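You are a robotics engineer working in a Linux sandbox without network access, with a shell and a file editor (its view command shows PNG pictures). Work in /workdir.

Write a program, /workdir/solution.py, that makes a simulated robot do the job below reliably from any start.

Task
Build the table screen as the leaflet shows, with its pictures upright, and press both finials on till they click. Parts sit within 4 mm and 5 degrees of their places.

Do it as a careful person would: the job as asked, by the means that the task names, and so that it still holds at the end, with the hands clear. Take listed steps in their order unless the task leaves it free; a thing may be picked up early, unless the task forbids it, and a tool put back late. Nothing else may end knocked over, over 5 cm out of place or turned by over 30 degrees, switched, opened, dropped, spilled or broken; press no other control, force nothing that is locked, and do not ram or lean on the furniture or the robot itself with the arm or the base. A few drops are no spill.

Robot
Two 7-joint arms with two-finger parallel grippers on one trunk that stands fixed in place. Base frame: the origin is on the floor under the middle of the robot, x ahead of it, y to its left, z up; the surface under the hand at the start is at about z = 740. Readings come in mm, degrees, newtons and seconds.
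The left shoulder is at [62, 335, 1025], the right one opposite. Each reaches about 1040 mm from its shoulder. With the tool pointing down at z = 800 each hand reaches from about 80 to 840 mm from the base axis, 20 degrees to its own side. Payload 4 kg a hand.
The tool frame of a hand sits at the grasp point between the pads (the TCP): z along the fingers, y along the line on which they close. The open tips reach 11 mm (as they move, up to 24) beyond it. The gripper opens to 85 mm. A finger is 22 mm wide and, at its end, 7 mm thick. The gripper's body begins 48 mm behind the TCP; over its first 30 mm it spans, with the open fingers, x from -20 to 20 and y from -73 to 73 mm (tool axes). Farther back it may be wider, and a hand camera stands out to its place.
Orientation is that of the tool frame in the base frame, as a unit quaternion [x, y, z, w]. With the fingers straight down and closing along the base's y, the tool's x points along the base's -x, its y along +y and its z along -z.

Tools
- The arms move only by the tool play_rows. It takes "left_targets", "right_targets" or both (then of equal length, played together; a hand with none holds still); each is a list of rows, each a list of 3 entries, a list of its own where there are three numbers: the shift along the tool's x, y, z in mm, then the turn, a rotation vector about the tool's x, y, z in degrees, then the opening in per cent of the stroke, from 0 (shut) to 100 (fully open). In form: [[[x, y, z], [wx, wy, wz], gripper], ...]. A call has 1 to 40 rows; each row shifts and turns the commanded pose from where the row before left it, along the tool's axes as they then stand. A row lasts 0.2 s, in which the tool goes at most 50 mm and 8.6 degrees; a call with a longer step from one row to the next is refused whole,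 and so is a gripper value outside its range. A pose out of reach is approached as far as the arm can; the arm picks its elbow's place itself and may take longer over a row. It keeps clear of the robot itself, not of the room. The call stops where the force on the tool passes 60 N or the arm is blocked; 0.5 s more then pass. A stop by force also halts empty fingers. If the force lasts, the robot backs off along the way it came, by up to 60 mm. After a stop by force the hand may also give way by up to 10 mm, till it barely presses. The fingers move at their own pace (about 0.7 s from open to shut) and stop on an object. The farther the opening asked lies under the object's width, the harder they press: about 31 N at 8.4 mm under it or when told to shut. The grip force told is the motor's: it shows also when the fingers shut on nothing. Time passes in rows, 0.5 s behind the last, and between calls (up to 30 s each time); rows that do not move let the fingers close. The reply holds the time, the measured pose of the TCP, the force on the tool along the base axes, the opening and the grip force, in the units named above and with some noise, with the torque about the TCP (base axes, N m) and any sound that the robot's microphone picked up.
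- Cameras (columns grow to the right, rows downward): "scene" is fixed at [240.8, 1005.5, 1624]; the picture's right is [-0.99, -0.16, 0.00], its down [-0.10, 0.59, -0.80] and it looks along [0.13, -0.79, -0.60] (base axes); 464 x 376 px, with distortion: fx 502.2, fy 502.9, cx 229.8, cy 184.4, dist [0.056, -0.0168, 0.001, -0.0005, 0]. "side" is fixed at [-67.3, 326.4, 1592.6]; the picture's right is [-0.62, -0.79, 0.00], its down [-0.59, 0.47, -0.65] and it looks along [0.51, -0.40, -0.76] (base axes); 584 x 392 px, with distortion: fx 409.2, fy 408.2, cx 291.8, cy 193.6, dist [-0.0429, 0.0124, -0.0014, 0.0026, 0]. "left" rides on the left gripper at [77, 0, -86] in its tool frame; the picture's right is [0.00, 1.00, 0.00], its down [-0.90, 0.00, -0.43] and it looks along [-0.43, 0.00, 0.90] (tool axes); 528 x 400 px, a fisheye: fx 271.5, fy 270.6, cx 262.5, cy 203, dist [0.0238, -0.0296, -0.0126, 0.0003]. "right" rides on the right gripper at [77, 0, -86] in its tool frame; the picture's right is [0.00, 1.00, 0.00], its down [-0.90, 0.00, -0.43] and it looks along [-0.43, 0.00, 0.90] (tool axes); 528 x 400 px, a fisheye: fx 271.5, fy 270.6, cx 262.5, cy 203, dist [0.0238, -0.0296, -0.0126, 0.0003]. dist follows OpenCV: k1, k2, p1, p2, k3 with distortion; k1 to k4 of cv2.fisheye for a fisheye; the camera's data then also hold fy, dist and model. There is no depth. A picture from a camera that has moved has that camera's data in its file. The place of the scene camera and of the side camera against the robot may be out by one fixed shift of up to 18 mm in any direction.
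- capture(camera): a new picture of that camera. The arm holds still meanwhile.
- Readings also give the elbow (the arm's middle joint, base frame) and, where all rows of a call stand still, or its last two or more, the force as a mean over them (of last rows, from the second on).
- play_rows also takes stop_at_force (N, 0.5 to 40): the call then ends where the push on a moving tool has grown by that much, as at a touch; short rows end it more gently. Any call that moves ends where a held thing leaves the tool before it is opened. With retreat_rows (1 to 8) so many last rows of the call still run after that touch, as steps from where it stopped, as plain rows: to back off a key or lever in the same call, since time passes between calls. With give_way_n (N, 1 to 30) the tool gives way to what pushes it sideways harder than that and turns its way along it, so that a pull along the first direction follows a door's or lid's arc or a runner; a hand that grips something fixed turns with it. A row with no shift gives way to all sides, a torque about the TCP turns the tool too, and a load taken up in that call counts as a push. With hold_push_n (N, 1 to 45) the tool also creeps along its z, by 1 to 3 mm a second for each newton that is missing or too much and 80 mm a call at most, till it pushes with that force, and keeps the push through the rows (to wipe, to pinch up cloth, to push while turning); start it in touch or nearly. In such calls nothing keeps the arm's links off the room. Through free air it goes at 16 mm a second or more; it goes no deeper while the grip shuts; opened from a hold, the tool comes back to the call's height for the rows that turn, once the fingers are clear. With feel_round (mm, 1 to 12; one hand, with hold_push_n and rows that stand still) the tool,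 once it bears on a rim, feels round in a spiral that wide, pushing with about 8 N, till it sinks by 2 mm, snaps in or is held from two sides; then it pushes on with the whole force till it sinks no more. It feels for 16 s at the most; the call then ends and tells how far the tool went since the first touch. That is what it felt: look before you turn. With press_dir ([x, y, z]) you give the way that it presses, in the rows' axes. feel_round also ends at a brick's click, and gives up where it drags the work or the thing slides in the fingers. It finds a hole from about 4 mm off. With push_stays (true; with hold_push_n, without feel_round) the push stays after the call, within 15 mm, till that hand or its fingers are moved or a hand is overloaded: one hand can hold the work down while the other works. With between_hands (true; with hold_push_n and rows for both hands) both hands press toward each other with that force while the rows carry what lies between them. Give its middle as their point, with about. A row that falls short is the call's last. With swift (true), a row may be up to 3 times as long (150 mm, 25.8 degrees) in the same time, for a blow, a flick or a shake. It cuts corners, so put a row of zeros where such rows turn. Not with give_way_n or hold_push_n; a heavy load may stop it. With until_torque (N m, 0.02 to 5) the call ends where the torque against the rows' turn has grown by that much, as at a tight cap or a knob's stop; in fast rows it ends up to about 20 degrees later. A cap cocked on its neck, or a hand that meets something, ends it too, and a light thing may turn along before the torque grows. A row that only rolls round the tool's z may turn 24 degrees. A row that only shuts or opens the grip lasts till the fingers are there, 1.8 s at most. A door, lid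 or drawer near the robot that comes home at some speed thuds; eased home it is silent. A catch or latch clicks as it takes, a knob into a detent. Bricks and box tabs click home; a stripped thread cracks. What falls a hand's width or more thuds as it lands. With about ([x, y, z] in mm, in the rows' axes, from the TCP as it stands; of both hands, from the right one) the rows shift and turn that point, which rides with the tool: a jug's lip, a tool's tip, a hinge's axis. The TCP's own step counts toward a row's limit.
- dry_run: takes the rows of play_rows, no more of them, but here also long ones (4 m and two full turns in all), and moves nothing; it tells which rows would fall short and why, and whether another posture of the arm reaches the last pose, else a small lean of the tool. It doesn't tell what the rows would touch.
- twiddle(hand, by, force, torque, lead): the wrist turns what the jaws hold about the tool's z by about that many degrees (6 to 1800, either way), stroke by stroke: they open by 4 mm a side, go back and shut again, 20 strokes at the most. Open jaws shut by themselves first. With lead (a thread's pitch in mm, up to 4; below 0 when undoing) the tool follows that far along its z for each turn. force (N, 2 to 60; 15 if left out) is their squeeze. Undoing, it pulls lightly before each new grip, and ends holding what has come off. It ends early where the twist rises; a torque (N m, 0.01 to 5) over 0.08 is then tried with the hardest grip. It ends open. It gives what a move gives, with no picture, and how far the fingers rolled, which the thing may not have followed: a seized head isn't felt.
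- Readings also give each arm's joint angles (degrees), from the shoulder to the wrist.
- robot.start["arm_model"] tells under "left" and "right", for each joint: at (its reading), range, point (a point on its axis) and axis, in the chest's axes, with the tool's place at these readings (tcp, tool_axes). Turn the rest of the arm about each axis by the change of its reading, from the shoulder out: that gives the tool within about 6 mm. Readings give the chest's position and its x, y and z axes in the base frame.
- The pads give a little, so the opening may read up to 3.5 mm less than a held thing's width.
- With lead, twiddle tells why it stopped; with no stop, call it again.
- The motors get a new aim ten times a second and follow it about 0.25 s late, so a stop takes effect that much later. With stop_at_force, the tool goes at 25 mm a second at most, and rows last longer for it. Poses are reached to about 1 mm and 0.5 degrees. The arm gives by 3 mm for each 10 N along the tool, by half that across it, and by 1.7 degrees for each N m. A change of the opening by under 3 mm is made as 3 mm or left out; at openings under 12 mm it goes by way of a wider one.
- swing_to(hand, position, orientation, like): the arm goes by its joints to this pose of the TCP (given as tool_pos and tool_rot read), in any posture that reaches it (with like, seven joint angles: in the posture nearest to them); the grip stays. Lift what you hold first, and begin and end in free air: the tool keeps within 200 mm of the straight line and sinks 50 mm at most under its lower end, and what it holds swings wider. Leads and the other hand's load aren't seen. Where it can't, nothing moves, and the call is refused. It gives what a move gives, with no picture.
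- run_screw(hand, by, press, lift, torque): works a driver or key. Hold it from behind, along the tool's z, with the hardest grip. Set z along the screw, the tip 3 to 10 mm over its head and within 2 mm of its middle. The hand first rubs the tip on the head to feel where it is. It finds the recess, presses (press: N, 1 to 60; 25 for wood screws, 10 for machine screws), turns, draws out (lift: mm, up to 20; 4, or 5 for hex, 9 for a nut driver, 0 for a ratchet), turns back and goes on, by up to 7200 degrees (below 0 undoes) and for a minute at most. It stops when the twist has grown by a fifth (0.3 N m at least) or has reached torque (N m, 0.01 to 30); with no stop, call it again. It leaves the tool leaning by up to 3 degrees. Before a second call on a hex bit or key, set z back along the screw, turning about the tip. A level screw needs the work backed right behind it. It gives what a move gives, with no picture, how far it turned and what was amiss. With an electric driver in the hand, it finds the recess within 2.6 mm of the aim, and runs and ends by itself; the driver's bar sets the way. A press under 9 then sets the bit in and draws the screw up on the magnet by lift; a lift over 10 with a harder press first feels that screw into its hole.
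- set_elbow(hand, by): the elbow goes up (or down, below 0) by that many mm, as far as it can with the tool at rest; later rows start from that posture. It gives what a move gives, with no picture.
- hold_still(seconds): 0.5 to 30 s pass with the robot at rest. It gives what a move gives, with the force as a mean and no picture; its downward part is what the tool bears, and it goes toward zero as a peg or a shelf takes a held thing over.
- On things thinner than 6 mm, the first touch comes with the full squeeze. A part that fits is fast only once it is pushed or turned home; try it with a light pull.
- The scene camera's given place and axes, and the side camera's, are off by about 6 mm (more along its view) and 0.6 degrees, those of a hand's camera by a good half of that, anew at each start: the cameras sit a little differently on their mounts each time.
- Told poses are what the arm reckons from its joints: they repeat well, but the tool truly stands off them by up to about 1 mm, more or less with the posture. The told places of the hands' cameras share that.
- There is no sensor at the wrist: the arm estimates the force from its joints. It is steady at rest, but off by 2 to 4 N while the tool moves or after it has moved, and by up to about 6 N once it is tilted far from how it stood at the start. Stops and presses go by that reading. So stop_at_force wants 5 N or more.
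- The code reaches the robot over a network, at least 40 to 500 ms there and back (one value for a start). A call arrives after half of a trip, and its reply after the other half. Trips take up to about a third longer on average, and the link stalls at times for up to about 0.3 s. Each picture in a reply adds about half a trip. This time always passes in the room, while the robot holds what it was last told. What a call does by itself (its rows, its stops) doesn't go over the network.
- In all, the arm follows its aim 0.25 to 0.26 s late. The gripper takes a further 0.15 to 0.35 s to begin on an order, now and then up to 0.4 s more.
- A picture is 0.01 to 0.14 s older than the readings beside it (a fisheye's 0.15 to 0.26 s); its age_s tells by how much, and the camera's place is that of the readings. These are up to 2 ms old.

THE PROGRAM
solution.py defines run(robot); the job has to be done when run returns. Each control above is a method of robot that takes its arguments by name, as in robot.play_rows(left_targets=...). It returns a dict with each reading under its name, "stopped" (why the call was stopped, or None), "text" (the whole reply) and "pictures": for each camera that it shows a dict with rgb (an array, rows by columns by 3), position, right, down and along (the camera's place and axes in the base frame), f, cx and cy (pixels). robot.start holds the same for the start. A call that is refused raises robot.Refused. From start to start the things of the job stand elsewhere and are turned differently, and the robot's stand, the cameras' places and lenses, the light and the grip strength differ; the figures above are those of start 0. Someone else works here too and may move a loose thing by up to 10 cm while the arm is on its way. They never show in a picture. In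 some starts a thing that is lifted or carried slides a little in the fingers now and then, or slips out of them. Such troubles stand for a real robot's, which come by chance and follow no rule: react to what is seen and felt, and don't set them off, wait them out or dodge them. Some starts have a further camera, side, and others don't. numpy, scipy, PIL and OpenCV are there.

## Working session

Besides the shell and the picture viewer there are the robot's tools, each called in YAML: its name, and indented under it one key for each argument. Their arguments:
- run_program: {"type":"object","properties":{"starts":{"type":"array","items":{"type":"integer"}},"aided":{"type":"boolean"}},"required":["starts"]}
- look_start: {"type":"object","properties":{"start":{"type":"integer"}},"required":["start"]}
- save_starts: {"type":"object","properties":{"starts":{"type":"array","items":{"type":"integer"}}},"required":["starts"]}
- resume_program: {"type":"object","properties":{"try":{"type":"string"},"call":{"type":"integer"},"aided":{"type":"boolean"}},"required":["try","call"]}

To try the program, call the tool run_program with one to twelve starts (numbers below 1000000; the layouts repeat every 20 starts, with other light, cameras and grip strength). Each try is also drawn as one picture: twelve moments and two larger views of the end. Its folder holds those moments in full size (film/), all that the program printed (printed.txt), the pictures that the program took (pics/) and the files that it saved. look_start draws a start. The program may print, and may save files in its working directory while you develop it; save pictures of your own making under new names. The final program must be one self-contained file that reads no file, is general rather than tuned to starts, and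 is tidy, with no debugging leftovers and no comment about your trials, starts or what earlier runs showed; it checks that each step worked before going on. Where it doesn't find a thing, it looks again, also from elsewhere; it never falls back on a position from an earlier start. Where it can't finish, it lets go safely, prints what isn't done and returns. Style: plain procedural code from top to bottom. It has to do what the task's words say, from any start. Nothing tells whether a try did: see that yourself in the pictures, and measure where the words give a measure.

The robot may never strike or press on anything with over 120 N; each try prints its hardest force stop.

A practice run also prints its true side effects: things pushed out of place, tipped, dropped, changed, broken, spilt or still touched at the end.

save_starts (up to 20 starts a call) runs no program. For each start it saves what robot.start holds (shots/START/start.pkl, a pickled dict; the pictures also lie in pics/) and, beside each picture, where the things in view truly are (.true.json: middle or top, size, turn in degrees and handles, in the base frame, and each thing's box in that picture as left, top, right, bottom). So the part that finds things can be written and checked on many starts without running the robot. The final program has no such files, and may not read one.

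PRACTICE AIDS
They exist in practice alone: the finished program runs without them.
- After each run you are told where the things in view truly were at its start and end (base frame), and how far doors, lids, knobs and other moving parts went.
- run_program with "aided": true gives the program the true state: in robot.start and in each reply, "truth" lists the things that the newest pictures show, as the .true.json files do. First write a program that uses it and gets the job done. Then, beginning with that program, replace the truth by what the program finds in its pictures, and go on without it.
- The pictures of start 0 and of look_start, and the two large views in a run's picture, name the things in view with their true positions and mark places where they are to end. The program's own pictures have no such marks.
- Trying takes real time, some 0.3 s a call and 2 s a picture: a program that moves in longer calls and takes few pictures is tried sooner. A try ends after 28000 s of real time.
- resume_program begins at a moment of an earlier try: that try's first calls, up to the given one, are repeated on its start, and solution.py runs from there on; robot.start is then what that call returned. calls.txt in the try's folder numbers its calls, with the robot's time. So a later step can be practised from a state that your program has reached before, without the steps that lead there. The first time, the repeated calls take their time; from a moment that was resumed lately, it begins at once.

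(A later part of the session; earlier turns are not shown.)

```bash
cd /workdir; cat > /tmp/e3.py <<'EOF'
exec(open('/workdir/tools/ed.py').read())
cut(E,'def pinches(item):','def present_grasp','''def pinches(item):
    """Rough holds drawn by chance, the best first. They only serve to lift a part out of a tight spot."""
    found, others, points = [], things_about(item), carry(item["pose"], item["shape"]["points"])
    for spot in points[chance.integers(len(points), size=8000)]:
        (yaw, aside, bite), (lean, roll) = chance.uniform((0, -9, 2), (180, 9, 8)), chance.normal(size=2) * (20, 14)
        tips = tool_at(*spot, yaw, lean) @ turn(x=roll) @ shift(aside, 0, bite)
        between = carry(inverse(tips), points)
        between = between[(abs(between[:, 0]) < 11) & (between[:, 2] < 0)]
        first, second = (between[(side * between[:, 1] > (side * between[:, 1]).max() - 0.7)
                                 & (abs(between[:, 0]) < 9) & (between[:, 2] < -2)] for side in SIDES)
        width, middle = np.ptp(between[:, 1]), between[:, 1].max() / 2 + between[:, 1].min() / 2
        skew = np.linalg.norm(unit(second - first[:, None])[..., ::2], axis=-1).min(initial=1)
        if not 5 < width < 78 or skew > 0.35 or tips[2, 3] < points[:, 2].min():
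            continue
        pose = tips @ shift(0, middle, -tip_reach(width))
        room = clearance(hand_at(pose, width + 6), others)
        if room > 1.2 and clearance(hand_at(pose, width + 6), [item]) > 2:
            depth = min(6, -first[:, 2].min(), -second[:, 2].min())
            lever = np.linalg.norm(carry(inverse(tips), middle_of(item))[::2])
            cost = 10 * skew + lever / 8 + abs(lean) / 10 + abs(roll) / 5 - 1.5 * depth - 2 * min(room, 4)
            found += [{"cost": cost, "pose": inverse(item["pose"]) @ pose @ same, "width": width, "info": (round(lean), round(roll), round(depth, 1), round(room, 1), round(skew, 2), round(lever)),
                       "point": None, "rough": True} for same in HALF_TURNS]
    return sorted(found, key=lambda grasp: grasp["cost"])


''')
sub(E,'''    point, closing = carry(item["pose"], grasp["point"]), pose[:3, 1]
    if abs(closing[2]) > 0.4:
        return pose
''','''    if grasp["rough"] or abs(pose[2, 1]) > 0.4:
        return pose
    point, closing = carry(item["pose"], grasp["point"]), pose[:3, 1]
''')
EOF
python3 /tmp/e3.py; sed -i "s/{g\['cost'\]:.0f}\"/{g['cost']:.0f} {[float(x) for x in g.get('info',())]}\"/" tools/tight.py; export OMP_NUM_THREADS=1; time ALL=1 SEEDS="2 21 28 40 45 52 68 70 78 83 86 110 111 24 33 62 64 67 74 89 109" python3 tools/tight.py brace 120
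```

```text
2 L16 n1 rest0 post board [16. 45.] long 114 FAIL 3s
21 L6 n3 rest1 post board [25.  5.] long 73 FAIL 3s
28 L13 n3 rest0 post board [ 32. -77.] long -49 ok r w75 op85 R-10 [-18.0, -3.0, 4.5, 3.7, 0.02, 13.0] 3s
40 L11 n2 rest0 post board [ 39. -79.] long -56 ok r w16 op32 R-10 [4.0, 1.0, 5.7, 3.9, 0.03, 41.0] 3s
45 L18 n2 rest2 post board [ 20. -34.] long 112 ok r w10 op26 R-13 [19.0, 3.0, 6.0, 5.8, 0.05, 4.0] 5s
52 L19 n2 rest1 post board [28. 27.] long 82 FAIL 3s
68 L9 n1 rest2 post board [43. 17.] long -96 ok r w76 op85 R-7 [26.0, 3.0, 2.9, 4.5, 0.02, 14.0] 3s
70 L12 n1 rest1 post board [38. 62.] long 57 FAIL 3s
78 L14 n1 rest0 post board [20. 68.] long 105 ok r w17 op23 R-2 [3.0, 10.0, 3.9, 1.7, 0.07, 34.0] 3s
83 L14 n1 rest2 post board [ 20. -32.] long 80 ok r w10 op26 R-13 [8.0, 1.0, 6.0, 4.0, 0.02, 22.0] 4s
86 L19 n2 rest0 post board [ 17. -31.] long 98 ok r w17 op23 R-2 [3.0, 10.0, 4.1, 1.5, 0.09, 32.0] 3s
110 L11 n3 rest2 post board [ 22. -20.] long 73 ok r w11 op27 R-9 [17.0, 11.0, 5.8, 7.4, 0.23, 16.0] 4s
111 L9 n0 rest2 post board [15. 57.] long 96 ok r w10 op26 R-14 [25.0, 0.0, 6.0, 5.0, 0.02, 3.0] 4s
24 L7 n1 rest3 post board [ 14. -27.] long -104 ok r w10 op26 R-14 [8.0, 0.0, 6.0, 5.7, 0.01, 18.0] 4s
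33 L17 n1 rest1 post board [-56.  13.] long 62 ok r w29 op45 R-2 [-12.0, 0.0, 4.2, 1.6, 0.16, 36.0] 3s
62 L8 n2 rest2 post board [ 20. -92.] long -95 ok r w11 op27 R-11 [-6.0, -2.0, 6.0, 5.5, 0.07, 33.0] 3s
64 L10 n3 rest3 base [103. -47.] long 87 ok r w59 op75 R-13 [2.0, 1.0, 6.0, 4.2, 0.32, 1.0] 3s
67 L15 n1 rest2 post board [ 15. -16.] long -95 ok r w11 op27 R-13 [0.0, 2.0, 6.0, 4.9, 0.04, 27.0] 4s
74 L3 n3 rest1 post board [-55. -37.] long 55 ok r w75 op85 R-8 [0.0, 0.0, 3.2, 2.1, 0.05, 2.0] 2s
89 L17 n2 rest1 post board [-64.  27.] long 60 ok r w63 op79 R-9 [3.0, 2.0, 2.8, 4.8, 0.01, 23.0] 3s
109 L11 n2 rest1 post board [-58. -24.] long 69 ok r w63 op79 R-11 [-4.0, 1.0, 4.8, 4.9, 0.03, 26.0] 2s
4 fail of 21 rough 17
real	0m36.159s
user	1m9.613s
sys	0m0.329s
```

```bash
cd /workdir; sed -i 's/size=8000/size=100000/' src/e_grasping.py; export OMP_NUM_THREADS=1; time ALL=1 SEEDS="2 21 52 70 78 86" python3 tools/tight.py brace 120;  sed -i 's/size=100000/size=8000/' src/e_grasping.py
```

```text
2 L16 n1 rest0 post board [16. 45.] long 114 FAIL 26s
21 L6 n3 rest1 post board [25.  5.] long 73 ok r w75 op85 R-15 [-5.0, 1.0, 6.0, 3.7, 0.06, 2.0] 26s
52 L19 n2 rest1 post board [28. 27.] long 82 ok r w78 op85 R-8 [21.0, 2.0, 2.3, 4.6, 0.01, 7.0] 23s
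70 L12 n1 rest1 post board [38. 62.] long 57 ok r w17 op33 R-3 [24.0, 5.0, 2.7, 3.4, 0.14, 26.0] 24s
78 L14 n1 rest0 post board [20. 68.] long 105 ok r w76 op85 R-12 [-11.0, 0.0, 5.6, 3.2, 0.05, 7.0] 30s
86 L19 n2 rest0 post board [ 17. -31.] long 98 ok r w76 op85 R-11 [-11.0, 0.0, 3.6, 3.5, 0.01, 2.0] 28s
1 fail of 6 rough 5
real	1m19.710s
user	2m36.237s
sys	0m0.174s
```

```bash
cd /workdir; cat > /tmp/e4.py <<'EOF'
exec(open('/workdir/tools/ed.py').read())
cut(E,'def pinches(item):','def present_grasp','''def pinch_at(item, spot, others):
    """A rough hold, drawn by chance, in which the fingertips just pass a spot on a part; None if it is no good."""
    (yaw, aside, bite), (lean, roll) = chance.uniform((0, -9, 2), (360, 9, 9)), chance.normal(size=2) * (20, 14)
    tips = tool_at(*spot, yaw, lean) @ turn(x=roll) @ shift(aside, 0, bite)
    points = carry(inverse(tips) @ item["pose"], item["shape"]["points"])
    points = points[(abs(points[:, 0]) < 11) & (points[:, 2] < 0)]
    low, high = points[:, 1].min(), points[:, 1].max()
    points = points[(abs(points[:, 0]) < 9) & (points[:, 2] < -2)]
    first, second = points[points[:, 1] < low + 0.7], points[points[:, 1] > high - 0.7]
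    skew, width = np.linalg.norm(unit(second - first[:, None])[..., ::2], axis=-1).min(initial=1), high - low
    if not 5 < width < 78 or skew > 0.6:
        return None
    pose = tips @ shift(0, (low + high) / 2, -tip_reach(width))
    room = clearance(hand_at(pose, width + 6), others)
    if room < 1.2 or clearance(hand_at(pose, width + 6), [item]) < 2:
        return None
    depth = min(6, -first[:, 2].min(), -second[:, 2].min())
    lever = np.linalg.norm(carry(inverse(tips), middle_of(item))[::2])
    cost = 20 * skew + lever / 8 + abs(lean) / 10 + abs(roll) / 5 - 1.5 * depth - 2 * min(room, 4)
    return {"cost": cost, "pose": inverse(item["pose"]) @ pose, "width": width, "rough": True, "info": (round(lean), round(roll), round(depth, 1), round(room, 1), round(skew, 2), round(lever))}


def pinches(item):
    """Rough holds, the best first. They only serve to lift a part out of a tight spot."""
    points, others = carry(item["pose"], item["shape"]["points"]), things_about(item)
    spots = chance.choice(points[points[:, 2] > points[:, 2].min() + 3], 80000)
    found = islice(filter(None, (pinch_at(item, spot, others) for spot in spots)), 150)
    return sorted(found, key=lambda grasp: grasp["cost"])


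''')
EOF
python3 /tmp/e4.py; export OMP_NUM_THREADS=1; time ALL=1 SEEDS="2 21 28 40 45 52 68 70 78 83 86 110 111 24 33 62 64 67 74 89 109" python3 tools/tight.py brace 120
```

```text
2 L16 n1 rest0 post board [16. 45.] long 114 ok r w75 op85 R-10 [-15.0, 0.0, 5.3, 2.2, 0.05, 0.0] 29s
21 L6 n3 rest1 post board [25.  5.] long 73 ok r w75 op85 R-9 [-10.0, -1.0, 3.5, 3.1, 0.03, 1.0] 27s
28 L13 n3 rest0 post board [ 32. -77.] long -49 ok r w16 op32 R-9 [-4.0, 1.0, 5.0, 4.0, 0.04, 38.0] 24s
40 L11 n2 rest0 post board [ 39. -79.] long -56 ok r w16 op32 R-10 [-5.0, 0.0, 5.5, 3.6, 0.05, 32.0] 30s
45 L18 n2 rest2 post board [ 20. -34.] long 112 ok r w10 op26 R-15 [-12.0, -2.0, 6.0, 6.1, 0.03, 2.0] 10s
52 L19 n2 rest1 post board [28. 27.] long 82 ok r w77 op85 R-12 [-4.0, -1.0, 4.0, 5.9, 0.04, 7.0] 27s
68 L9 n1 rest2 post board [43. 17.] long -96 ok r w76 op85 R-10 [-12.0, -4.0, 4.1, 4.2, 0.02, 15.0] 23s
70 L12 n1 rest1 post board [38. 62.] long 57 ok r w20 op36 R-3 [-3.0, 0.0, 6.0, 2.4, 0.3, 34.0] 31s
78 L14 n1 rest0 post board [20. 68.] long 105 ok r w17 op27 R-10 [-2.0, 0.0, 5.9, 3.3, 0.02, 35.0] 32s
83 L14 n1 rest2 post board [ 20. -32.] long 80 ok r w11 op27 R-9 [16.0, -3.0, 6.0, 4.7, 0.11, 25.0] 13s
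86 L19 n2 rest0 post board [ 17. -31.] long 98 ok r w76 op85 R-6 [-7.0, 1.0, 3.9, 2.7, 0.15, 14.0] 29s
110 L11 n3 rest2 post board [ 22. -20.] long 73 ok r w76 op85 R-10 [-14.0, 1.0, 3.5, 6.0, 0.02, 12.0] 7s
111 L9 n0 rest2 post board [15. 57.] long 96 ok r w11 op27 R-13 [15.0, 3.0, 6.0, 4.3, 0.07, 8.0] 15s
24 L7 n1 rest3 post board [ 14. -27.] long -104 ok r w11 op27 R-13 [10.0, 3.0, 6.0, 4.6, 0.06, 13.0] 6s
33 L17 n1 rest1 post board [-56.  13.] long 62 ok r w78 op85 R-12 [-2.0, -1.0, 5.7, 3.4, 0.01, 22.0] 33s
62 L8 n2 rest2 post board [ 20. -92.] long -95 ok r w75 op85 R-12 [2.0, 0.0, 4.6, 9.2, 0.01, 15.0] 5s
64 L10 n3 rest3 base [103. -47.] long 87 ok r w10 op26 R-11 [-4.0, 1.0, 6.0, 3.5, 0.04, 32.0] 5s
67 L15 n1 rest2 post board [ 15. -16.] long -95 ok r w10 op26 R-14 [-2.0, -3.0, 6.0, 6.2, 0.07, 8.0] 11s
74 L3 n3 rest1 post board [-55. -37.] long 55 ok r w75 op85 R-15 [0.0, 1.0, 6.0, 3.5, 0.01, 5.0] 21s
89 L17 n2 rest1 post board [-64.  27.] long 60 ok r w63 op79 R-13 [7.0, -1.0, 6.0, 4.0, 0.02, 25.0] 14s
109 L11 n2 rest1 post board [-58. -24.] long 69 ok r w63 op79 R-13 [2.0, 0.0, 5.8, 4.9, 0.01, 22.0] 23s
0 fail of 21 rough 21
real	3m40.199s
user	6m52.374s
sys	0m0.396s
```

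```bash
cd /workdir; export OMP_NUM_THREADS=1; for k in finial post "middle rail" "top rail" "narrow panel"; do echo "== $k"; timeout 280 python3 tools/tight.py "$k" 40; done 2>&1
```

```text
== finial
== post
0 fail of 40 rough 6
== middle rail
0 fail of 40 rough 1
== top rail
0 fail of 40 rough 0
== narrow panel
0 fail of 40 rough 9
```

```bash
cd /workdir; export OMP_NUM_THREADS=1; ALL=1 timeout 500 python3 tools/tight.py finial 24 2>&1
```

```text
0 L17 n11 rest1 base [-11.  37.] long 0 ok r w18 op34 R-14 [-16.0, 2.0, 6.0, 7.0, 0.01, 4.0] 19s
1 L9 n11 rest1 base [-74. -83.] long 0 ok l w18 op34 R-15 [1.0, -1.0, 6.0, 11.2, 0.02, 10.0] 6s
2 L16 n10 rest0 post board [103.  22.] long 143 ok r w27 op43 R-13 [-2.0, -3.0, 6.0, 4.8, 0.15, 3.0] 4s
3 L16 n10 rest0 post board [ 99. -41.] long 143 ok r w26 op42 R-13 [-4.0, 0.0, 5.9, 5.3, 0.12, 5.0] 6s
4 L14 n11 rest1 post board [-63. -58.] long 0 ok r w18 op34 R-15 [3.0, -3.0, 6.0, 8.9, 0.04, 2.0] 1s
5 L13 n11 rest0 post board [17. 44.] long -33 ok r w18 op34 0 [] 0s
6 L8 n11 rest1 post board [-43. 131.] long 0 ok r w18 op34 R-15 [-1.0, -2.0, 6.0, 4.5, 0.01, 9.0] 3s
7 L18 n11 rest1 post board [102.  13.] long 0 ok r w18 op34 R-15 [-6.0, 1.0, 5.9, 4.5, 0.03, 1.0] 2s
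8 L14 n10 rest0 post board [ 89. -92.] long 87 ok r w18 op34 0 [] 0s
9 L8 n11 rest1 post board [-64.  36.] long 0 ok r w19 op35 R-15 [0.0, 2.0, 6.0, 4.6, 0.02, 9.0] 2s
10 L15 n11 rest0 post board [-66.  99.] long -168 ok r w18 op34 0 [] 0s
11 L2 n10 rest1 post board [ 52. -82.] long 0 ok r w18 op34 R-15 [5.0, -1.0, 6.0, 4.0, 0.03, 5.0] 2s
12 L12 n10 rest1 base [-29.  31.] long 0 ok l w18 op34 R-13 [-18.0, 3.0, 6.0, 4.6, 0.05, 7.0] 43s
13 L17 n11 rest1 post board [ -52. -129.] long 0 ok r w18 op34 R-15 [4.0, 1.0, 6.0, 4.5, 0.03, 3.0] 1s
14 L3 n11 rest1 post board [ 42. -16.] long 0 ok r w18 op34 R-15 [-3.0, 1.0, 6.0, 4.3, 0.03, 9.0] 4s
15 L18 n11 rest1 post board [37. 11.] long 0 ok r w19 op35 R-14 [3.0, 3.0, 6.0, 7.5, 0.02, 9.0] 2s
16 L10 n11 rest1 base [-53.  73.] long 0 ok r w18 op34 R-15 [-2.0, 1.0, 6.0, 6.1, 0.02, 11.0] 7s
17 L14 n11 rest0 post board [-68. -25.] long -122 ok r w18 op28 2 [] 1s
18 L17 n10 rest0 base [57. 92.] long 58 ok r w18 op34 0 [] 0s
19 L11 n10 rest0 post board [ 22. 110.] long 24 ok r w18 op34 0 [] 0s
20 L17 n10 rest0 base [55. 76.] long 56 ok r w31 op47 R-16 [-1.0, -1.0, 6.0, 4.2, 0.01, 6.0] 8s
21 L6 n11 rest0 post board [ 20. -58.] long 152 ok r w18 op24 2 [] 1s
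22 L15 n10 rest1 base [ 29. -35.] long 0 ok r w18 op34 R-14 [-19.0, 1.0, 6.0, 7.9, 0.03, 6.0] 21s
23 L0 n11 rest0 base [-45.  47.] long -52 ok l w28 op34 R1 [3.0, -21.0, 2.0, 1.2, 0.09, 6.0] 116s
0 fail of 24 rough 17
```

```bash
cd /workdir; export OMP_NUM_THREADS=1; for r in 87 92 82 91; do grep -n "DROP\|slipped\|survey\|TROUBLE" runs/025_start$r/notes.txt | cut -c1-260 | head -14; echo; done; cat tools/last.py
```

```text
1:[27 t56] survey [('base', 0), ('leaflet', 0.77), ('post boa', 0.86), ('panel bo', 0.85), ('post', 0.85), ('post', 0.85), ('plum pan', 0.88), ('narrow p', 0.85), ('brace', 0.87), ('brace', 0.85), ('brace', 0.87), ('brace', 0.94), ('top rail', 0.64), ('middle 
22:[137 t279] DROP brace lift [ 465. -414.  850.]
23:[140 t284] fit_part TROUBLE the brace slipped out of the right hand
25:[169 t358] survey [('base', 0), ('brace', 0.87), ('brace', 0.85), ('brace', 0.87), ('leaflet', 0.74), ('post boa', 0.85), ('panel bo', 0.86), ('post', 0.85), ('post', 0.84), ('plum pan', 0.89), ('narrow p', 0.85), ('brace', 0.9), ('top rail', 0.64), ('middl
29:[186 t403] seat_part TROUBLE the brace has slid in the fingers
30:[186 t403] fit_part TROUBLE the brace has slid in the fingers
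44:[265 t533] DROP post 0.3 [ 559. -231. 1191.]
46:[268 t537] seat_part TROUBLE the post slipped out of the right hand
47:[268 t537] fit_part TROUBLE the post slipped out of the right hand
48:[294 t602] survey [('base', 0), ('brace', 0.87), ('brace', 0.85), ('brace', 0.87), ('brace', 0.9), ('post', 0.85), ('leaflet', 0.72), ('post boa', 0.83), ('panel bo', 0.85), ('plum pan', 0.89), ('narrow p', 0.84), ('top rail', 0.61), ('middle r', 0.74), ('f
63:[379 t799] seat_part TROUBLE the narrow panel slipped out of the left hand
64:[379 t799] fit_part TROUBLE the narrow panel slipped out of the left hand
65:[405 t856] survey [('base', 0), ('brace', 0.87), ('brace', 0.85), ('brace', 0.87), ('brace', 0.9), ('post', 0.85), ('post', 0.65), ('leaflet', 0.74), ('post boa', 0.88), ('panel bo', 0.85), ('plum pan', 0.9), ('top rail', 0.66), ('middle r', 0.79), ('finial
66:[405 t856] fit_part TROUBLE no narrow panel is to be seen

1:[26 t53] survey [('base', 0), ('leaflet', 0.81), ('post boa', 0.87), ('panel bo', 0.86), ('post', 0.87), ('post', 0.82), ('plum pan', 0.87), ('narrow p', 0.89), ('brace', 0.9), ('brace', 0.87), ('brace', 0.88), ('brace', 0.9), ('top rail', 0.75), ('middle r'
28:[176 t341] DROP post 0 [ 615. -271. 1052.]
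30:[179 t345] seat_part TROUBLE the post slipped out of the right hand
31:[179 t345] fit_part TROUBLE the post slipped out of the right hand
32:[206 t411] survey [('base', 0), ('brace', 0.9), ('brace', 0.87), ('brace', 0.88), ('brace', 0.9), ('leaflet', 0.86), ('post boa', 0.62), ('panel bo', 0.88), ('post', 0.83), ('plum pan', 0.89), ('narrow p', 0.88), ('top rail', 0.75), ('middle r', 0.61), ('fi
53:[332 t661] DROP narrow panel 0.7 [ 507.   83. 1062.]
55:[335 t665] seat_part TROUBLE the narrow panel slipped out of the left hand
56:[335 t665] fit_part TROUBLE the narrow panel slipped out of the left hand
57:[361 t723] survey [('base', 0), ('brace', 0.9), ('brace', 0.87), ('brace', 0.88), ('brace', 0.9), ('post', 0.83), ('post', 0.7), ('leaflet', 0.84), ('post boa', 0.88), ('panel bo', 0.87), ('plum pan', 0.86), ('top rail', 0.73), ('middle r', 0.68), ('finial'
58:[370 t755] look_around TROUBLE the narrow panel is no longer where it was
59:[370 t755] fit_part TROUBLE the narrow panel is no longer where it was
60:[396 t820] survey [('base', 0), ('brace', 0.9), ('brace', 0.87), ('brace', 0.88), ('brace', 0.9), ('post', 0.83), ('post', 0.7), ('leaflet', 0.81), ('post boa', 0.89), ('panel bo', 0.69), ('plum pan', 0.92), ('top rail', 0.76), ('middle r', 0.7), ('finial',
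61:[396 t820] fit_part TROUBLE no narrow panel is to be seen
62:[422 t924] survey [('base', 0), ('brace', 0.9), ('brace', 0.87), ('brace', 0.88), ('brace', 0.9), ('post', 0.83), ('post', 0.7), ('leaflet', 0.75), ('post boa', 0.89), ('panel bo', 0.87), ('plum pan', 0.89), ('top rail', 0.83), ('middle r', 0.69), ('finial'

1:[26 t50] survey [('base', 0), ('leaflet', 0.79), ('post boa', 0.79), ('panel bo', 0.72), ('post', 0.81), ('post', 0.81), ('plum pan', 0.83), ('narrow p', 0.79), ('brace', 0.86), ('brace', 0.83), ('brace', 0.79), ('brace', 0.92), ('top rail', 0.69), ('middle 
4:[37 t98] DROP brace lift [ 417. -229.  850.]
5:[40 t101] fit_part TROUBLE the brace slipped out of the right hand
6:[68 t169] survey [('base', 0), ('leaflet', 0.77), ('post boa', 0.8), ('panel bo', 0.73), ('post', 0.81), ('post', 0.82), ('plum pan', 0.83), ('narrow p', 0.77), ('brace', 0.85), ('brace', 0.83), ('brace', 0.79), ('brace', 0.91), ('top rail', 0.69), ('middle 
21:[147 t297] DROP brace lift [ 396. -353.  851.]
22:[150 t301] fit_part TROUBLE the brace slipped out of the right hand
24:[179 t375] survey [('base', 0), ('brace', 0.85), ('brace', 0.83), ('leaflet', 0.82), ('post boa', 0.65), ('panel bo', 0.73), ('post', 0.84), ('post', 0.82), ('plum pan', 0.84), ('narrow p', 0.79), ('brace', 0.82), ('brace', 0.9), ('top rail', 0.69), ('middl
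33:[228 t472] DROP brace 0.3 [ 466. -290. 1056.]
35:[231 t476] seat_part TROUBLE the brace slipped out of the right hand
36:[231 t476] fit_part TROUBLE the brace slipped out of the right hand
37:[257 t536] survey [('base', 0), ('brace', 0.85), ('brace', 0.83), ('brace', 0.82), ('leaflet', 0.79), ('post boa', 0.75), ('panel bo', 0.73), ('post', 0.8), ('post', 0.77), ('plum pan', 0.81), ('narrow p', 0.79), ('top rail', 0.69), ('middle r', 0.69), ('fi
54:[369 t846] DROP post 0.5 [ 424.  -89. 1051.]
56:[372 t850] seat_part TROUBLE the post slipped out of the right hand
57:[372 t850] fit_part TROUBLE the post slipped out of the right hand

1:[26 t64] survey [('base', 0), ('leaflet', 0.87), ('post boa', 0.84), ('panel bo', 0.71), ('post', 0.82), ('post', 0.87), ('plum pan', 0.81), ('narrow p', 0.81), ('brace', 0.86), ('brace', 0.82), ('brace', 0.83), ('brace', 0.86), ('top rail', 0.76), ('middle 
10:[68 t173] DROP brace 0 [ 453. -249.  939.]
12:[71 t177] seat_part TROUBLE the brace slipped out of the right hand
13:[71 t177] fit_part TROUBLE the brace slipped out of the right hand
14:[98 t253] survey [('base', 0), ('brace', 0.86), ('leaflet', 0.86), ('post boa', 0.77), ('panel bo', 0.72), ('post', 0.82), ('post', 0.88), ('plum pan', 0.8), ('narrow p', 0.79), ('brace', 0.85), ('brace', 0.84), ('brace', 0.88), ('top rail', 0.77), ('middle
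23:[145 t364] DROP brace 0.5 [ 560. -151. 1066.]
25:[148 t368] seat_part TROUBLE the brace slipped out of the right hand
26:[148 t368] fit_part TROUBLE the brace slipped out of the right hand
27:[175 t450] survey [('base', 0), ('brace', 0.86), ('brace', 0.85), ('leaflet', 0.87), ('post boa', 0.65), ('panel bo', 0.71), ('post', 0.82), ('post', 0.87), ('plum pan', 0.8), ('narrow p', 0.8), ('brace', 0.89), ('top rail', 0.76), ('middle r', 0.72), ('fin
49:[308 t743] DROP post 0 [ 551. -220. 1052.]
51:[311 t747] seat_part TROUBLE the post slipped out of the right hand
52:[311 t747] fit_part TROUBLE the post slipped out of the right hand
53:[338 t832] survey [('base', 0), ('brace', 0.86), ('brace', 0.85), ('brace', 0.89), ('brace', 0.88), ('leaflet', 0.86), ('post boa', 0.83), ('panel bo', 0.72), ('post', 0.83), ('post', 0.86), ('plum pan', 0.8), ('narrow p', 0.81), ('top rail', 0.76), ('middl
63:[390 t955] DROP post 0.7 [ 585.  -51. 1056.]

"""crops of the last survey pictures round a part's true place: RUN:name[:call] ..."""
import sys; sys.path.insert(0,'/workdir/tools')
from dbg import *
ims=[]
for arg in sys.argv[1:]:
    run,kind,*c=arg.split(':'); m=module(); R=Run(m,run); m.set_up_arms(R.L[0][2]); top=int(c[0]) if c else len(R.L); got=[]
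    for i in sorted(R.files,reverse=True):
        if i>top: continue
        o=R.L[i][2]; h=R.L[i][1]['camera']; T=[t for t in o.get('truth',[]) if t['name']==NAME.get(kind,kind)]
        if not T: continue
        t=max(T,key=lambda t:t['tilt']); 
        if kind in('brace','post') and t['tilt']<3: continue
        p=dict(o['pictures'][h]); p['rgb']=np.array(Image.open(R.files[i]).convert('RGB')); v=m.make_view(p,h,np.eye(4),85); q=m.project(v,np.array(t['centre'],float))
        if not m.in_picture(v,q): continue
        d=np.linalg.norm(v['pose'][:3,3]-t['centre']); r=int(271*(m.SHAPES[kind]['radius']+50)/d)
        got.append((d,Image.fromarray(p['rgb']).crop((q[0]-r,q[1]-r,q[0]+r,q[1]+r)).resize((350,350),Image.BICUBIC).rotate(180),i,t))
        if len(got)==8: break
    got=sorted(got,key=lambda g:g[0])[:5]; print(arg,[g[2] for g in got],{k:got[0][3][k] for k in('centre','yaw','tilt','foot_top_z')}); ims+=[g[1] for g in got]+[Image.new('RGB',(350,350))]*(5-len(got))
pack(ims)
```

```bash
cd /workdir; export OMP_NUM_THREADS=1; cat > /tmp/t.py <<'EOF'
import sys; sys.path.insert(0,'/workdir/tools')
from tight import *
for seed in (13,6,4):
    m,it,n,ri,s=setup('finial',seed)
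    print([(g['cost'],g['pose'][:3,2].round(1)) for g in m.grasps('finial')][-4:])
    g=m.grasps('finial')[-1]; pose=m.grasp_pose(it,g); print(pose, m.room_to_take('right',it,g), m.clearance(m.hand_at(pose,18),m.things_about(it)))
EOF
python3 /tmp/t.py
```

```text
[(np.float64(6.0), array([ 0.,  0., -1.])), (np.float64(6.0), array([ 0.,  0., -1.])), (np.float64(6.5), array([ 0.9,  0. , -0.5])), (np.float64(6.5), array([0.9, 0. , 0.5]))]
[[   0.48   -0.27    0.83  408.88]
 [   0.13    0.96    0.23 -367.68]
 [  -0.87    0.      0.5   745.85]
 [   0.      0.      0.      1.  ]] None -14.758580132243651
[(np.float64(6.0), array([ 0.,  0., -1.])), (np.float64(6.0), array([ 0.,  0., -1.])), (np.float64(6.5), array([ 0.9,  0. , -0.5])), (np.float64(6.5), array([0.9, 0. , 0.5]))]
[[  0.5   -0.06   0.86 447.57]
 [  0.03   1.     0.05 -56.88]
 [ -0.87   0.     0.5  745.85]
 [  0.     0.     0.     1.  ]] None -14.758580132243651
[(np.float64(6.0), array([ 0.,  0., -1.])), (np.float64(6.0), array([ 0.,  0., -1.])), (np.float64(6.5), array([ 0.9,  0. , -0.5])), (np.float64(6.5), array([0.9, 0. , 0.5]))]
[[   0.36    0.7     0.62  469.74]
 [  -0.35    0.71   -0.61 -316.53]
 [  -0.87    0.      0.5   754.85]
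 [   0.      0.      0.      1.  ]] None -14.946950917144136
```

```bash
cd /workdir; export OMP_NUM_THREADS=1; cat > /tmp/t.py <<'EOF'
import sys; sys.path.insert(0,'/workdir/tools')
from tight import *
for seed in (13,6,4):
    m,it,n,ri,s=setup('finial',seed)
    for g in m.grasps('finial'):
      if g['pose'][2,2]<-.99:
        pose=m.grasp_pose(it,g); print(pose[:3,3], m.room_to_take('right',it,g), m.clearance(m.hand_at(pose,18),m.things_about(it)), m.way_to_seat('right',it,m.SEATS[n][1],g))
    print([(h,g['cost'],op) for h,g,op in m.open_grasps(it,m.grasps('finial'))])
EOF
python3 /tmp/t.py; grep -n "rest1\|rests" tools/tight.py | head
```

```text
[ 425.07 -363.2   767.46] None -3.050000000024397 (array([[  1.,   0.,   0.,  83.],
       [  0.,   1.,   0.,   0.],
       [  0.,   0.,   1., 205.],
       [  0.,   0.,   0.,   1.]]), 0, np.float64(0.0))
[ 425.07 -363.2   767.46] None -3.050000000024397 (array([[  1.,   0.,   0.,  83.],
       [  0.,   1.,   0.,   0.],
       [  0.,   0.,   1., 205.],
       [  0.,   0.,   0.,   1.]]), 0, np.float64(0.0))
[]
[464.35 -55.94 767.46] None -3.050000000024397 (array([[  1.,   0.,   0.,  83.],
       [  0.,   1.,   0.,   0.],
       [  0.,   0.,   1., 205.],
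       [  0.,   0.,   0.,   1.]]), 0, np.float64(0.564631675546849))
[464.35 -55.94 767.46] None -3.050000000024397 (array([[  1.,   0.,   0.,  83.],
       [  0.,   1.,   0.,   0.],
       [  0.,   0.,   1., 205.],
       [  0.,   0.,   0.,   1.]]), 0, np.float64(0.564631675546849))
[]
[ 481.73 -328.31  776.46] None 0.7951459223397137 None
[ 481.73 -328.31  776.46] None 0.7951459223397137 None
[]
1:"""is there any grasp for a part that rests close to other things? usage tight.py KIND N [seed]; env REST, SET, NEAR"""
15:    rests=m.RESTS[kind]+({'brace':[m.turn(y=59.4)],'post':[m.turn()]}.get(kind,[]))
16:    if os.environ.get('REST'): rests=[rests[int(i)] for i in os.environ['REST'].split(',')]
17:    ri=int(g.integers(len(rests))); others=m.things_about(it); atbase=g.uniform()<float(os.environ.get('BASE',0.25))
19:        p=(m.middle_of(base) if atbase else src)+g.normal(size=3)*(70 if atbase else 45); T=m.turn(z=g.uniform(0,360))@rests[ri]
```

```bash
cd /workdir; export OMP_NUM_THREADS=1; for r in 87 92 82 91; do grep -n "DROP.*panel\|panel slipped" runs/025_start$r/notes.txt | cut -c1-100; done; sed -i 's/        if kind in(.brace.,.post.) and t\[.tilt.\]<3: continue/        if kind in("brace","post") and t["tilt"]<3 and not c: continue/' tools/last.py; python3 tools/last.py "025_start87:narrow panel:405" "025_start92:narrow panel:361" "025_start82:narrow panel" "025_start91:plum panel"
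```

```text
63:[379 t799] seat_part TROUBLE the narrow panel slipped out of the left hand
64:[379 t799] fit_part TROUBLE the narrow panel slipped out of the left hand
53:[332 t661] DROP narrow panel 0.7 [ 507.   83. 1062.]
55:[335 t665] seat_part TROUBLE the narrow panel slipped out of the left hand
56:[335 t665] fit_part TROUBLE the narrow panel slipped out of the left hand
78:[501 t1114] DROP narrow panel 0.3 [ 438.  245. 1061.]
80:[504 t1118] seat_part TROUBLE the narrow panel slipped out of the left hand
81:[504 t1118] fit_part TROUBLE the narrow panel slipped out of the left hand
123:[801 t1958] DROP plum panel 0.3 [ 489.  233. 1117.]
125:[804 t1962] seat_part TROUBLE the plum panel slipped out of the left hand
126:[804 t1962] fit_part TROUBLE the plum panel slipped out of the left hand
93:[585 t1418] DROP plum panel 0.3 [ 564.  229. 1053.]
95:[588 t1423] seat_part TROUBLE the plum panel slipped out of the left hand
96:[588 t1423] fit_part TROUBLE the plum panel slipped out of the left hand
025_start87:narrow panel:405 [370, 389, 383, 392, 386] {'centre': [515.0, 345.0, 769.0], 'yaw': -100.0, 'tilt': 0, 'foot_top_z': [749.0, 789.0]}
025_start92:narrow panel:361 [345, 339, 358, 352, 348] {'centre': [507.0, 83.0, 760.0], 'yaw': -49.0, 'tilt': 0, 'foot_top_z': [740.0, 780.0]}
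025_start82:narrow panel [1096, 1109, 1102, 1079, 1115] {'centre': [336.0, 67.0, 793.0], 'yaw': 17.0, 'tilt': 0, 'foot_top_z': [773.0, 813.0]}
025_start91:plum panel [909, 912, 906, 887, 900] {'centre': [506.0, 136.0, 791.0], 'yaw': 105.0, 'tilt': 90, 'foot_top_z': [740.0, 843.0]}
```

View /workdir/v/a.png

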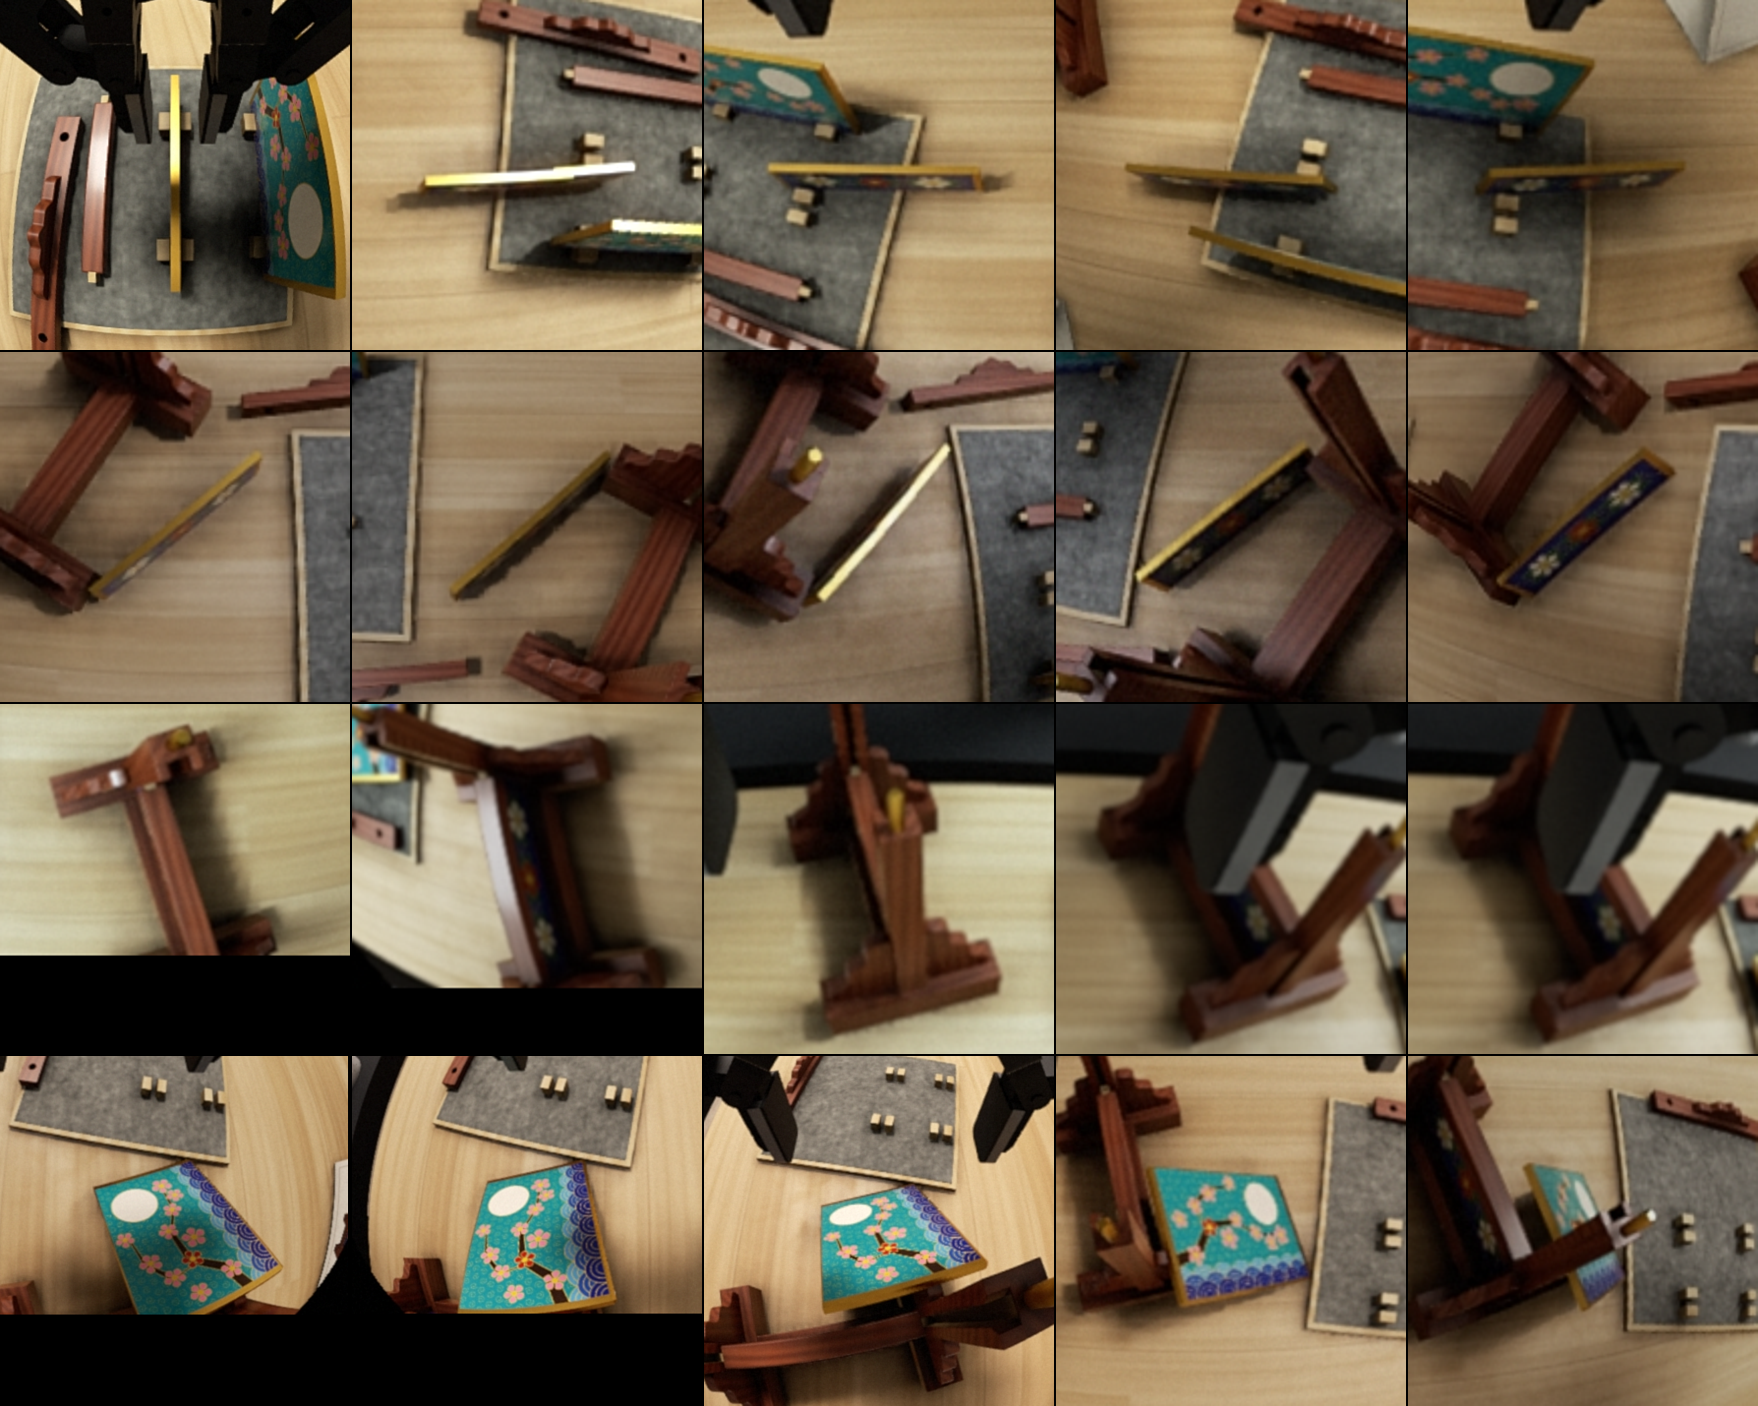

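```bash
cd /workdir; export OMP_NUM_THREADS=1; cat > /tmp/e5.py <<'EOF'
exec(open('/workdir/tools/ed.py').read())
sub(A,'''"narrow panel": [turn(x=90)], "plum panel": [turn(x=90)], "middle rail": [turn(), turn(x=90)],
         "top rail": [turn(), turn(x=97)], "finial": [turn(y=89), turn()]}''','''"narrow panel": [turn(), turn(x=90)], "plum panel": [turn(), turn(x=90)],
         "middle rail": [turn(), turn(x=90)], "top rail": [turn(), turn(x=97)], "finial": [turn(y=89), turn()]}''')
sub(D,'''MAIN_STUFF = {"post board": FELT, "panel board": FELT, "leaflet": PAPER, "finial": BRASS,
              "narrow panel": ENAMEL, "plum panel": ENAMEL}''','''MAIN_STUFFS = {"post board": [FELT], "panel board": [FELT], "leaflet": [PAPER], "finial": [BRASS],
               "narrow panel": [ENAMEL, BRASS], "plum panel": [ENAMEL, BRASS]}''')
sub(D,'''def likeness(view, stuff):
    """For each pixel, from 0 to 1, how much it looks like this stuff."""''','''def likeness(view, kind):
    """For each pixel, from 0 to 1, how much it looks like the main stuff of this kind of thing."""''')
sub(D,'''    level = {WOOD: red - 0.9, BRASS: (yellow - 0.7 * red - 1.7) / 1.5, FELT: np.minimum(grey, -1.2 * bright - 0.3),
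             PAPER: np.minimum(grey, bright + 2), ENAMEL: np.maximum(-red - 0.9, -yellow - 3.5)}[stuff]
    return np.clip(level, 0, 1).astype(np.float32)''','''    levels = {WOOD: red - 0.9, BRASS: (yellow - 0.7 * red - 1.7) / 1.5, FELT: np.minimum(grey, -1.2 * bright - 0.3),
              PAPER: np.minimum(grey, bright + 2), ENAMEL: np.maximum(-red - 0.9, -yellow - 3.5)}
    return np.clip(np.max([levels[stuff] for stuff in MAIN_STUFFS.get(kind, [WOOD])], axis=0), 0, 1).astype(np.float32)''')
sub(D,'likeness(view, MAIN_STUFF.get(kind, WOOD))','likeness(view, kind)')
sub(D,'''    return np.isin(stuff, [ENAMEL, BRASS] if kind.endswith("panel") else [MAIN_STUFF.get(kind, WOOD), DARK])''','''    return np.isin(stuff, MAIN_STUFFS.get(kind, [WOOD]) + [DARK])''')
EOF
python3 /tmp/e5.py; grep -n "MAIN_STUFF\b\|likeness(" src/*.py tools/*.py | head; for r in 87 92 82 91; do grep -n "survey" runs/025_start$r/notes.txt | cut -d' ' -f1 | tr '\n' ' '; echo; done
```

```text
src/d_finding.py:28:def likeness(view, kind):
src/d_finding.py:60:    return [(view, likeness(view, kind), unhidden(view, known)) for view in views]
1:[27 25:[169 48:[294 65:[405 67:[431 69:[457 71:[483 73:[509 76:[535 78:[561 81:[587 83:[613 
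1:[26 32:[206 57:[361 60:[396 62:[422 64:[448 67:[484 70:[520 72:[546 75:[582 77:[608 
1:[26 6:[68 24:[179 37:[257 58:[398 82:[533 84:[559 86:[585 88:[611 104:[691 120:[790 127:[830 130:[866 133:[902 136:[938 139:[974 142:[1010 145:[1046 148:[1082 151:[1118 
1:[26 14:[98 27:[175 53:[338 67:[420 97:[615 100:[651 103:[687 106:[723 109:[759 112:[795 115:[831 118:[867 121:[903 
```

```bash
cd /workdir; export OMP_NUM_THREADS=1; time python3 tools/evalr.py 025_start87:3:4:5:6 025_start92:2:3:4:5 025_start82:5:6:7:8:11 025_start91:5:6
```

```text
025_start87 s3 7s
025_start87 s4 8s | middle rail err 2 sh 0.77
025_start87 s5 9s | middle rail err 2 sh 0.79
025_start87 s6 8s | middle rail err 2 sh 0.77
025_start92 s2 7s | middle rail err 2 sh 0.68
025_start92 s3 9s | middle rail err 2 sh 0.70
025_start92 s4 9s
025_start92 s5 8s
025_start82 s5 7s
025_start82 s6 6s
025_start82 s7 9s | middle rail err 2 sh 0.62
025_start82 s8 9s | middle rail err 1 sh 0.67
025_start82 s11 17s
025_start91 s5 17s
025_start91 s6 21s | panel board err 2 sh 0.33
real	1m21.852s
user	2m30.992s
sys	0m1.213s
```

```bash
cd /workdir; export OMP_NUM_THREADS=1; cat tools/t17.py; grep -c "around - post" runs/0*/notes.txt | grep -v ":0" | tr '\n' ' '
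```

```text
"""replays look_around fits: RUN[:first k]"""
import sys; sys.path.insert(0,'/workdir/tools')
from dbg import *
from multiprocessing import Pool
def one(arg):
    run,*ks=arg.split(':'); m=module(); R=Run(m,run); out=[]
    for j,sn in enumerate(R.S):
        if sn[0]!='look_around' or (ks and not any(int(k)-12<sn[1]<=int(k) for k in ks)): continue
        it=R.restore(sn)[0]; end=(R.S+[(0,len(R.L)-1)])[j+1][1]; V=[];T=[]
        for i in range(sn[1]+1,end+1):
            if R.L[i][0]=='hold_still' and len(V)<3 and R.L[i+1][0]=='capture': R.i=i-1; V+=m.look(R,R.L[i+1][1]['camera']); T+=R.truth
        if len(V)<3: continue
        if os.environ.get('KIND') and it['kind'] not in os.environ['KIND']: continue
        R.truth=T; t=time.time(); box=[]
        d=m.find_again(it,lambda:box.append(m.tell_apart(it,V)) or box[0]); tr=R.true(it)
        ax=it['pose'][:3,2] if it['kind']=='finial' else it['pose'][:3,0]
        out.append(f"{run} {sn[1]} {it['kind']} {time.time()-t:.0f}s moved {np.array(d)} sh {box[0]['share'] if box[0] else 0:.2f} E {m.middle_of(it)-tr['centre'] if tr else None} tilt {np.degrees(np.arccos(min(1,it['pose'][2,2]))):.0f}/{tr and tr['tilt']} up {it['pose'][2,:3]}")
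        if os.environ.get('DRAW'): pack([draw(m,v,[it],m.scene,3,crop=True) for v in V])
    return out
if __name__=='__main__':
    for o in Pool(2).imap(one,sys.argv[1:]):
        for l in o: print(l,flush=True)
runs/023_start41/notes.txt:9 runs/023_start43/notes.txt:9 runs/025_start82/notes.txt:1 runs/025_start87/notes.txt:1 runs/025_start91/notes.txt:1 runs/025_start92/notes.txt:1 
```

```bash
cd /workdir; export OMP_NUM_THREADS=1; grep -l "post slipped" runs/0*/notes.txt | tr '\n' ' '; cat > /tmp/t.py <<'EOF'
import sys; sys.path.insert(0,'/workdir/tools')
from dbg import *
ims=[]
for run in sys.argv[1:]:
    m=module(); R=Run(m,run); n=0
    for j,sn in enumerate(R.S):
        if sn[0]!='look_around': continue
        it=R.restore(sn)[0]
        if it['kind']!='post' or n>=1: continue
        n+=1; end=(R.S+[(0,len(R.L)-1)])[j+1][1]; V=[];T=[]
        for i in range(sn[1]+1,end+1):
            if R.L[i][0]=='hold_still' and len(V)<3 and R.L[i+1][0]=='capture': R.i=i-1; V+=m.look(R,R.L[i+1][1]['camera']); T+=R.truth
        R.truth=T; m.find_again(it,lambda:m.tell_apart(it,V)); print(run,sn[1],it['pose'][2,:3],R.true(it))
        ims+=[Image.fromarray(v['rgb'].astype(np.uint8)).rotate(180) for v in V]
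pack(ims)
EOF
python3 /tmp/t.py 023_start41 023_start43 025_start82 025_start87 025_start91 025_start92
```

```text
runs/023_start41/notes.txt runs/023_start43/notes.txt runs/023_start52/notes.txt runs/025_start82/notes.txt runs/025_start85/notes.txt runs/025_start87/notes.txt runs/025_start91/notes.txt runs/025_start92/notes.txt runs/025_start96/notes.txt runs/025_start99/notes.txt Traceback (most recent call last):
  File "/tmp/t.py", line 13, in <module>
    R.truth=T; m.find_again(it,lambda:m.tell_apart(it,V)); print(run,sn[1],it['pose'][2,:3],R.true(it))
               ~~~~~~~~~~~~^^^^^^^^^^^^^^^^^^^^^^^^^^^^^^
  File "/tmp/sol_src.py", line 1395, in find_again
    found = find()
  File "/tmp/t.py", line 13, in <lambda>
    R.truth=T; m.find_again(it,lambda:m.tell_apart(it,V)); print(run,sn[1],it['pose'][2,:3],R.true(it))
                                      ~~~~~~~~~~~~^^^^^^
  File "/tmp/sol_src.py", line 1411, in tell_apart
    found = find_loose(kind, views, [item["pose"]], around(item, 130))
  File "/tmp/sol_src.py", line 1186, in find_loose
    found = best_match(kind, views, guesses + search(kind, views, area, 5))
                                              ~~~~~~^^^^^^^^^^^^^^^^^^^^^^
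  File "/tmp/sol_src.py", line 978, in search
    score = score + cv2.filter2D(evidence(level), -1, kernel, borderType=cv2.BORDER_CONSTANT)
                                 ~~~~~~~~^^^^^^^
  File "/tmp/sol_src.py", line 966, in evidence
    return (total / weight).astype(np.float32)
           ^^^^^^^^^^^^^^^^^^^^^^^
AttributeError: 'float' object has no attribute 'astype'
```

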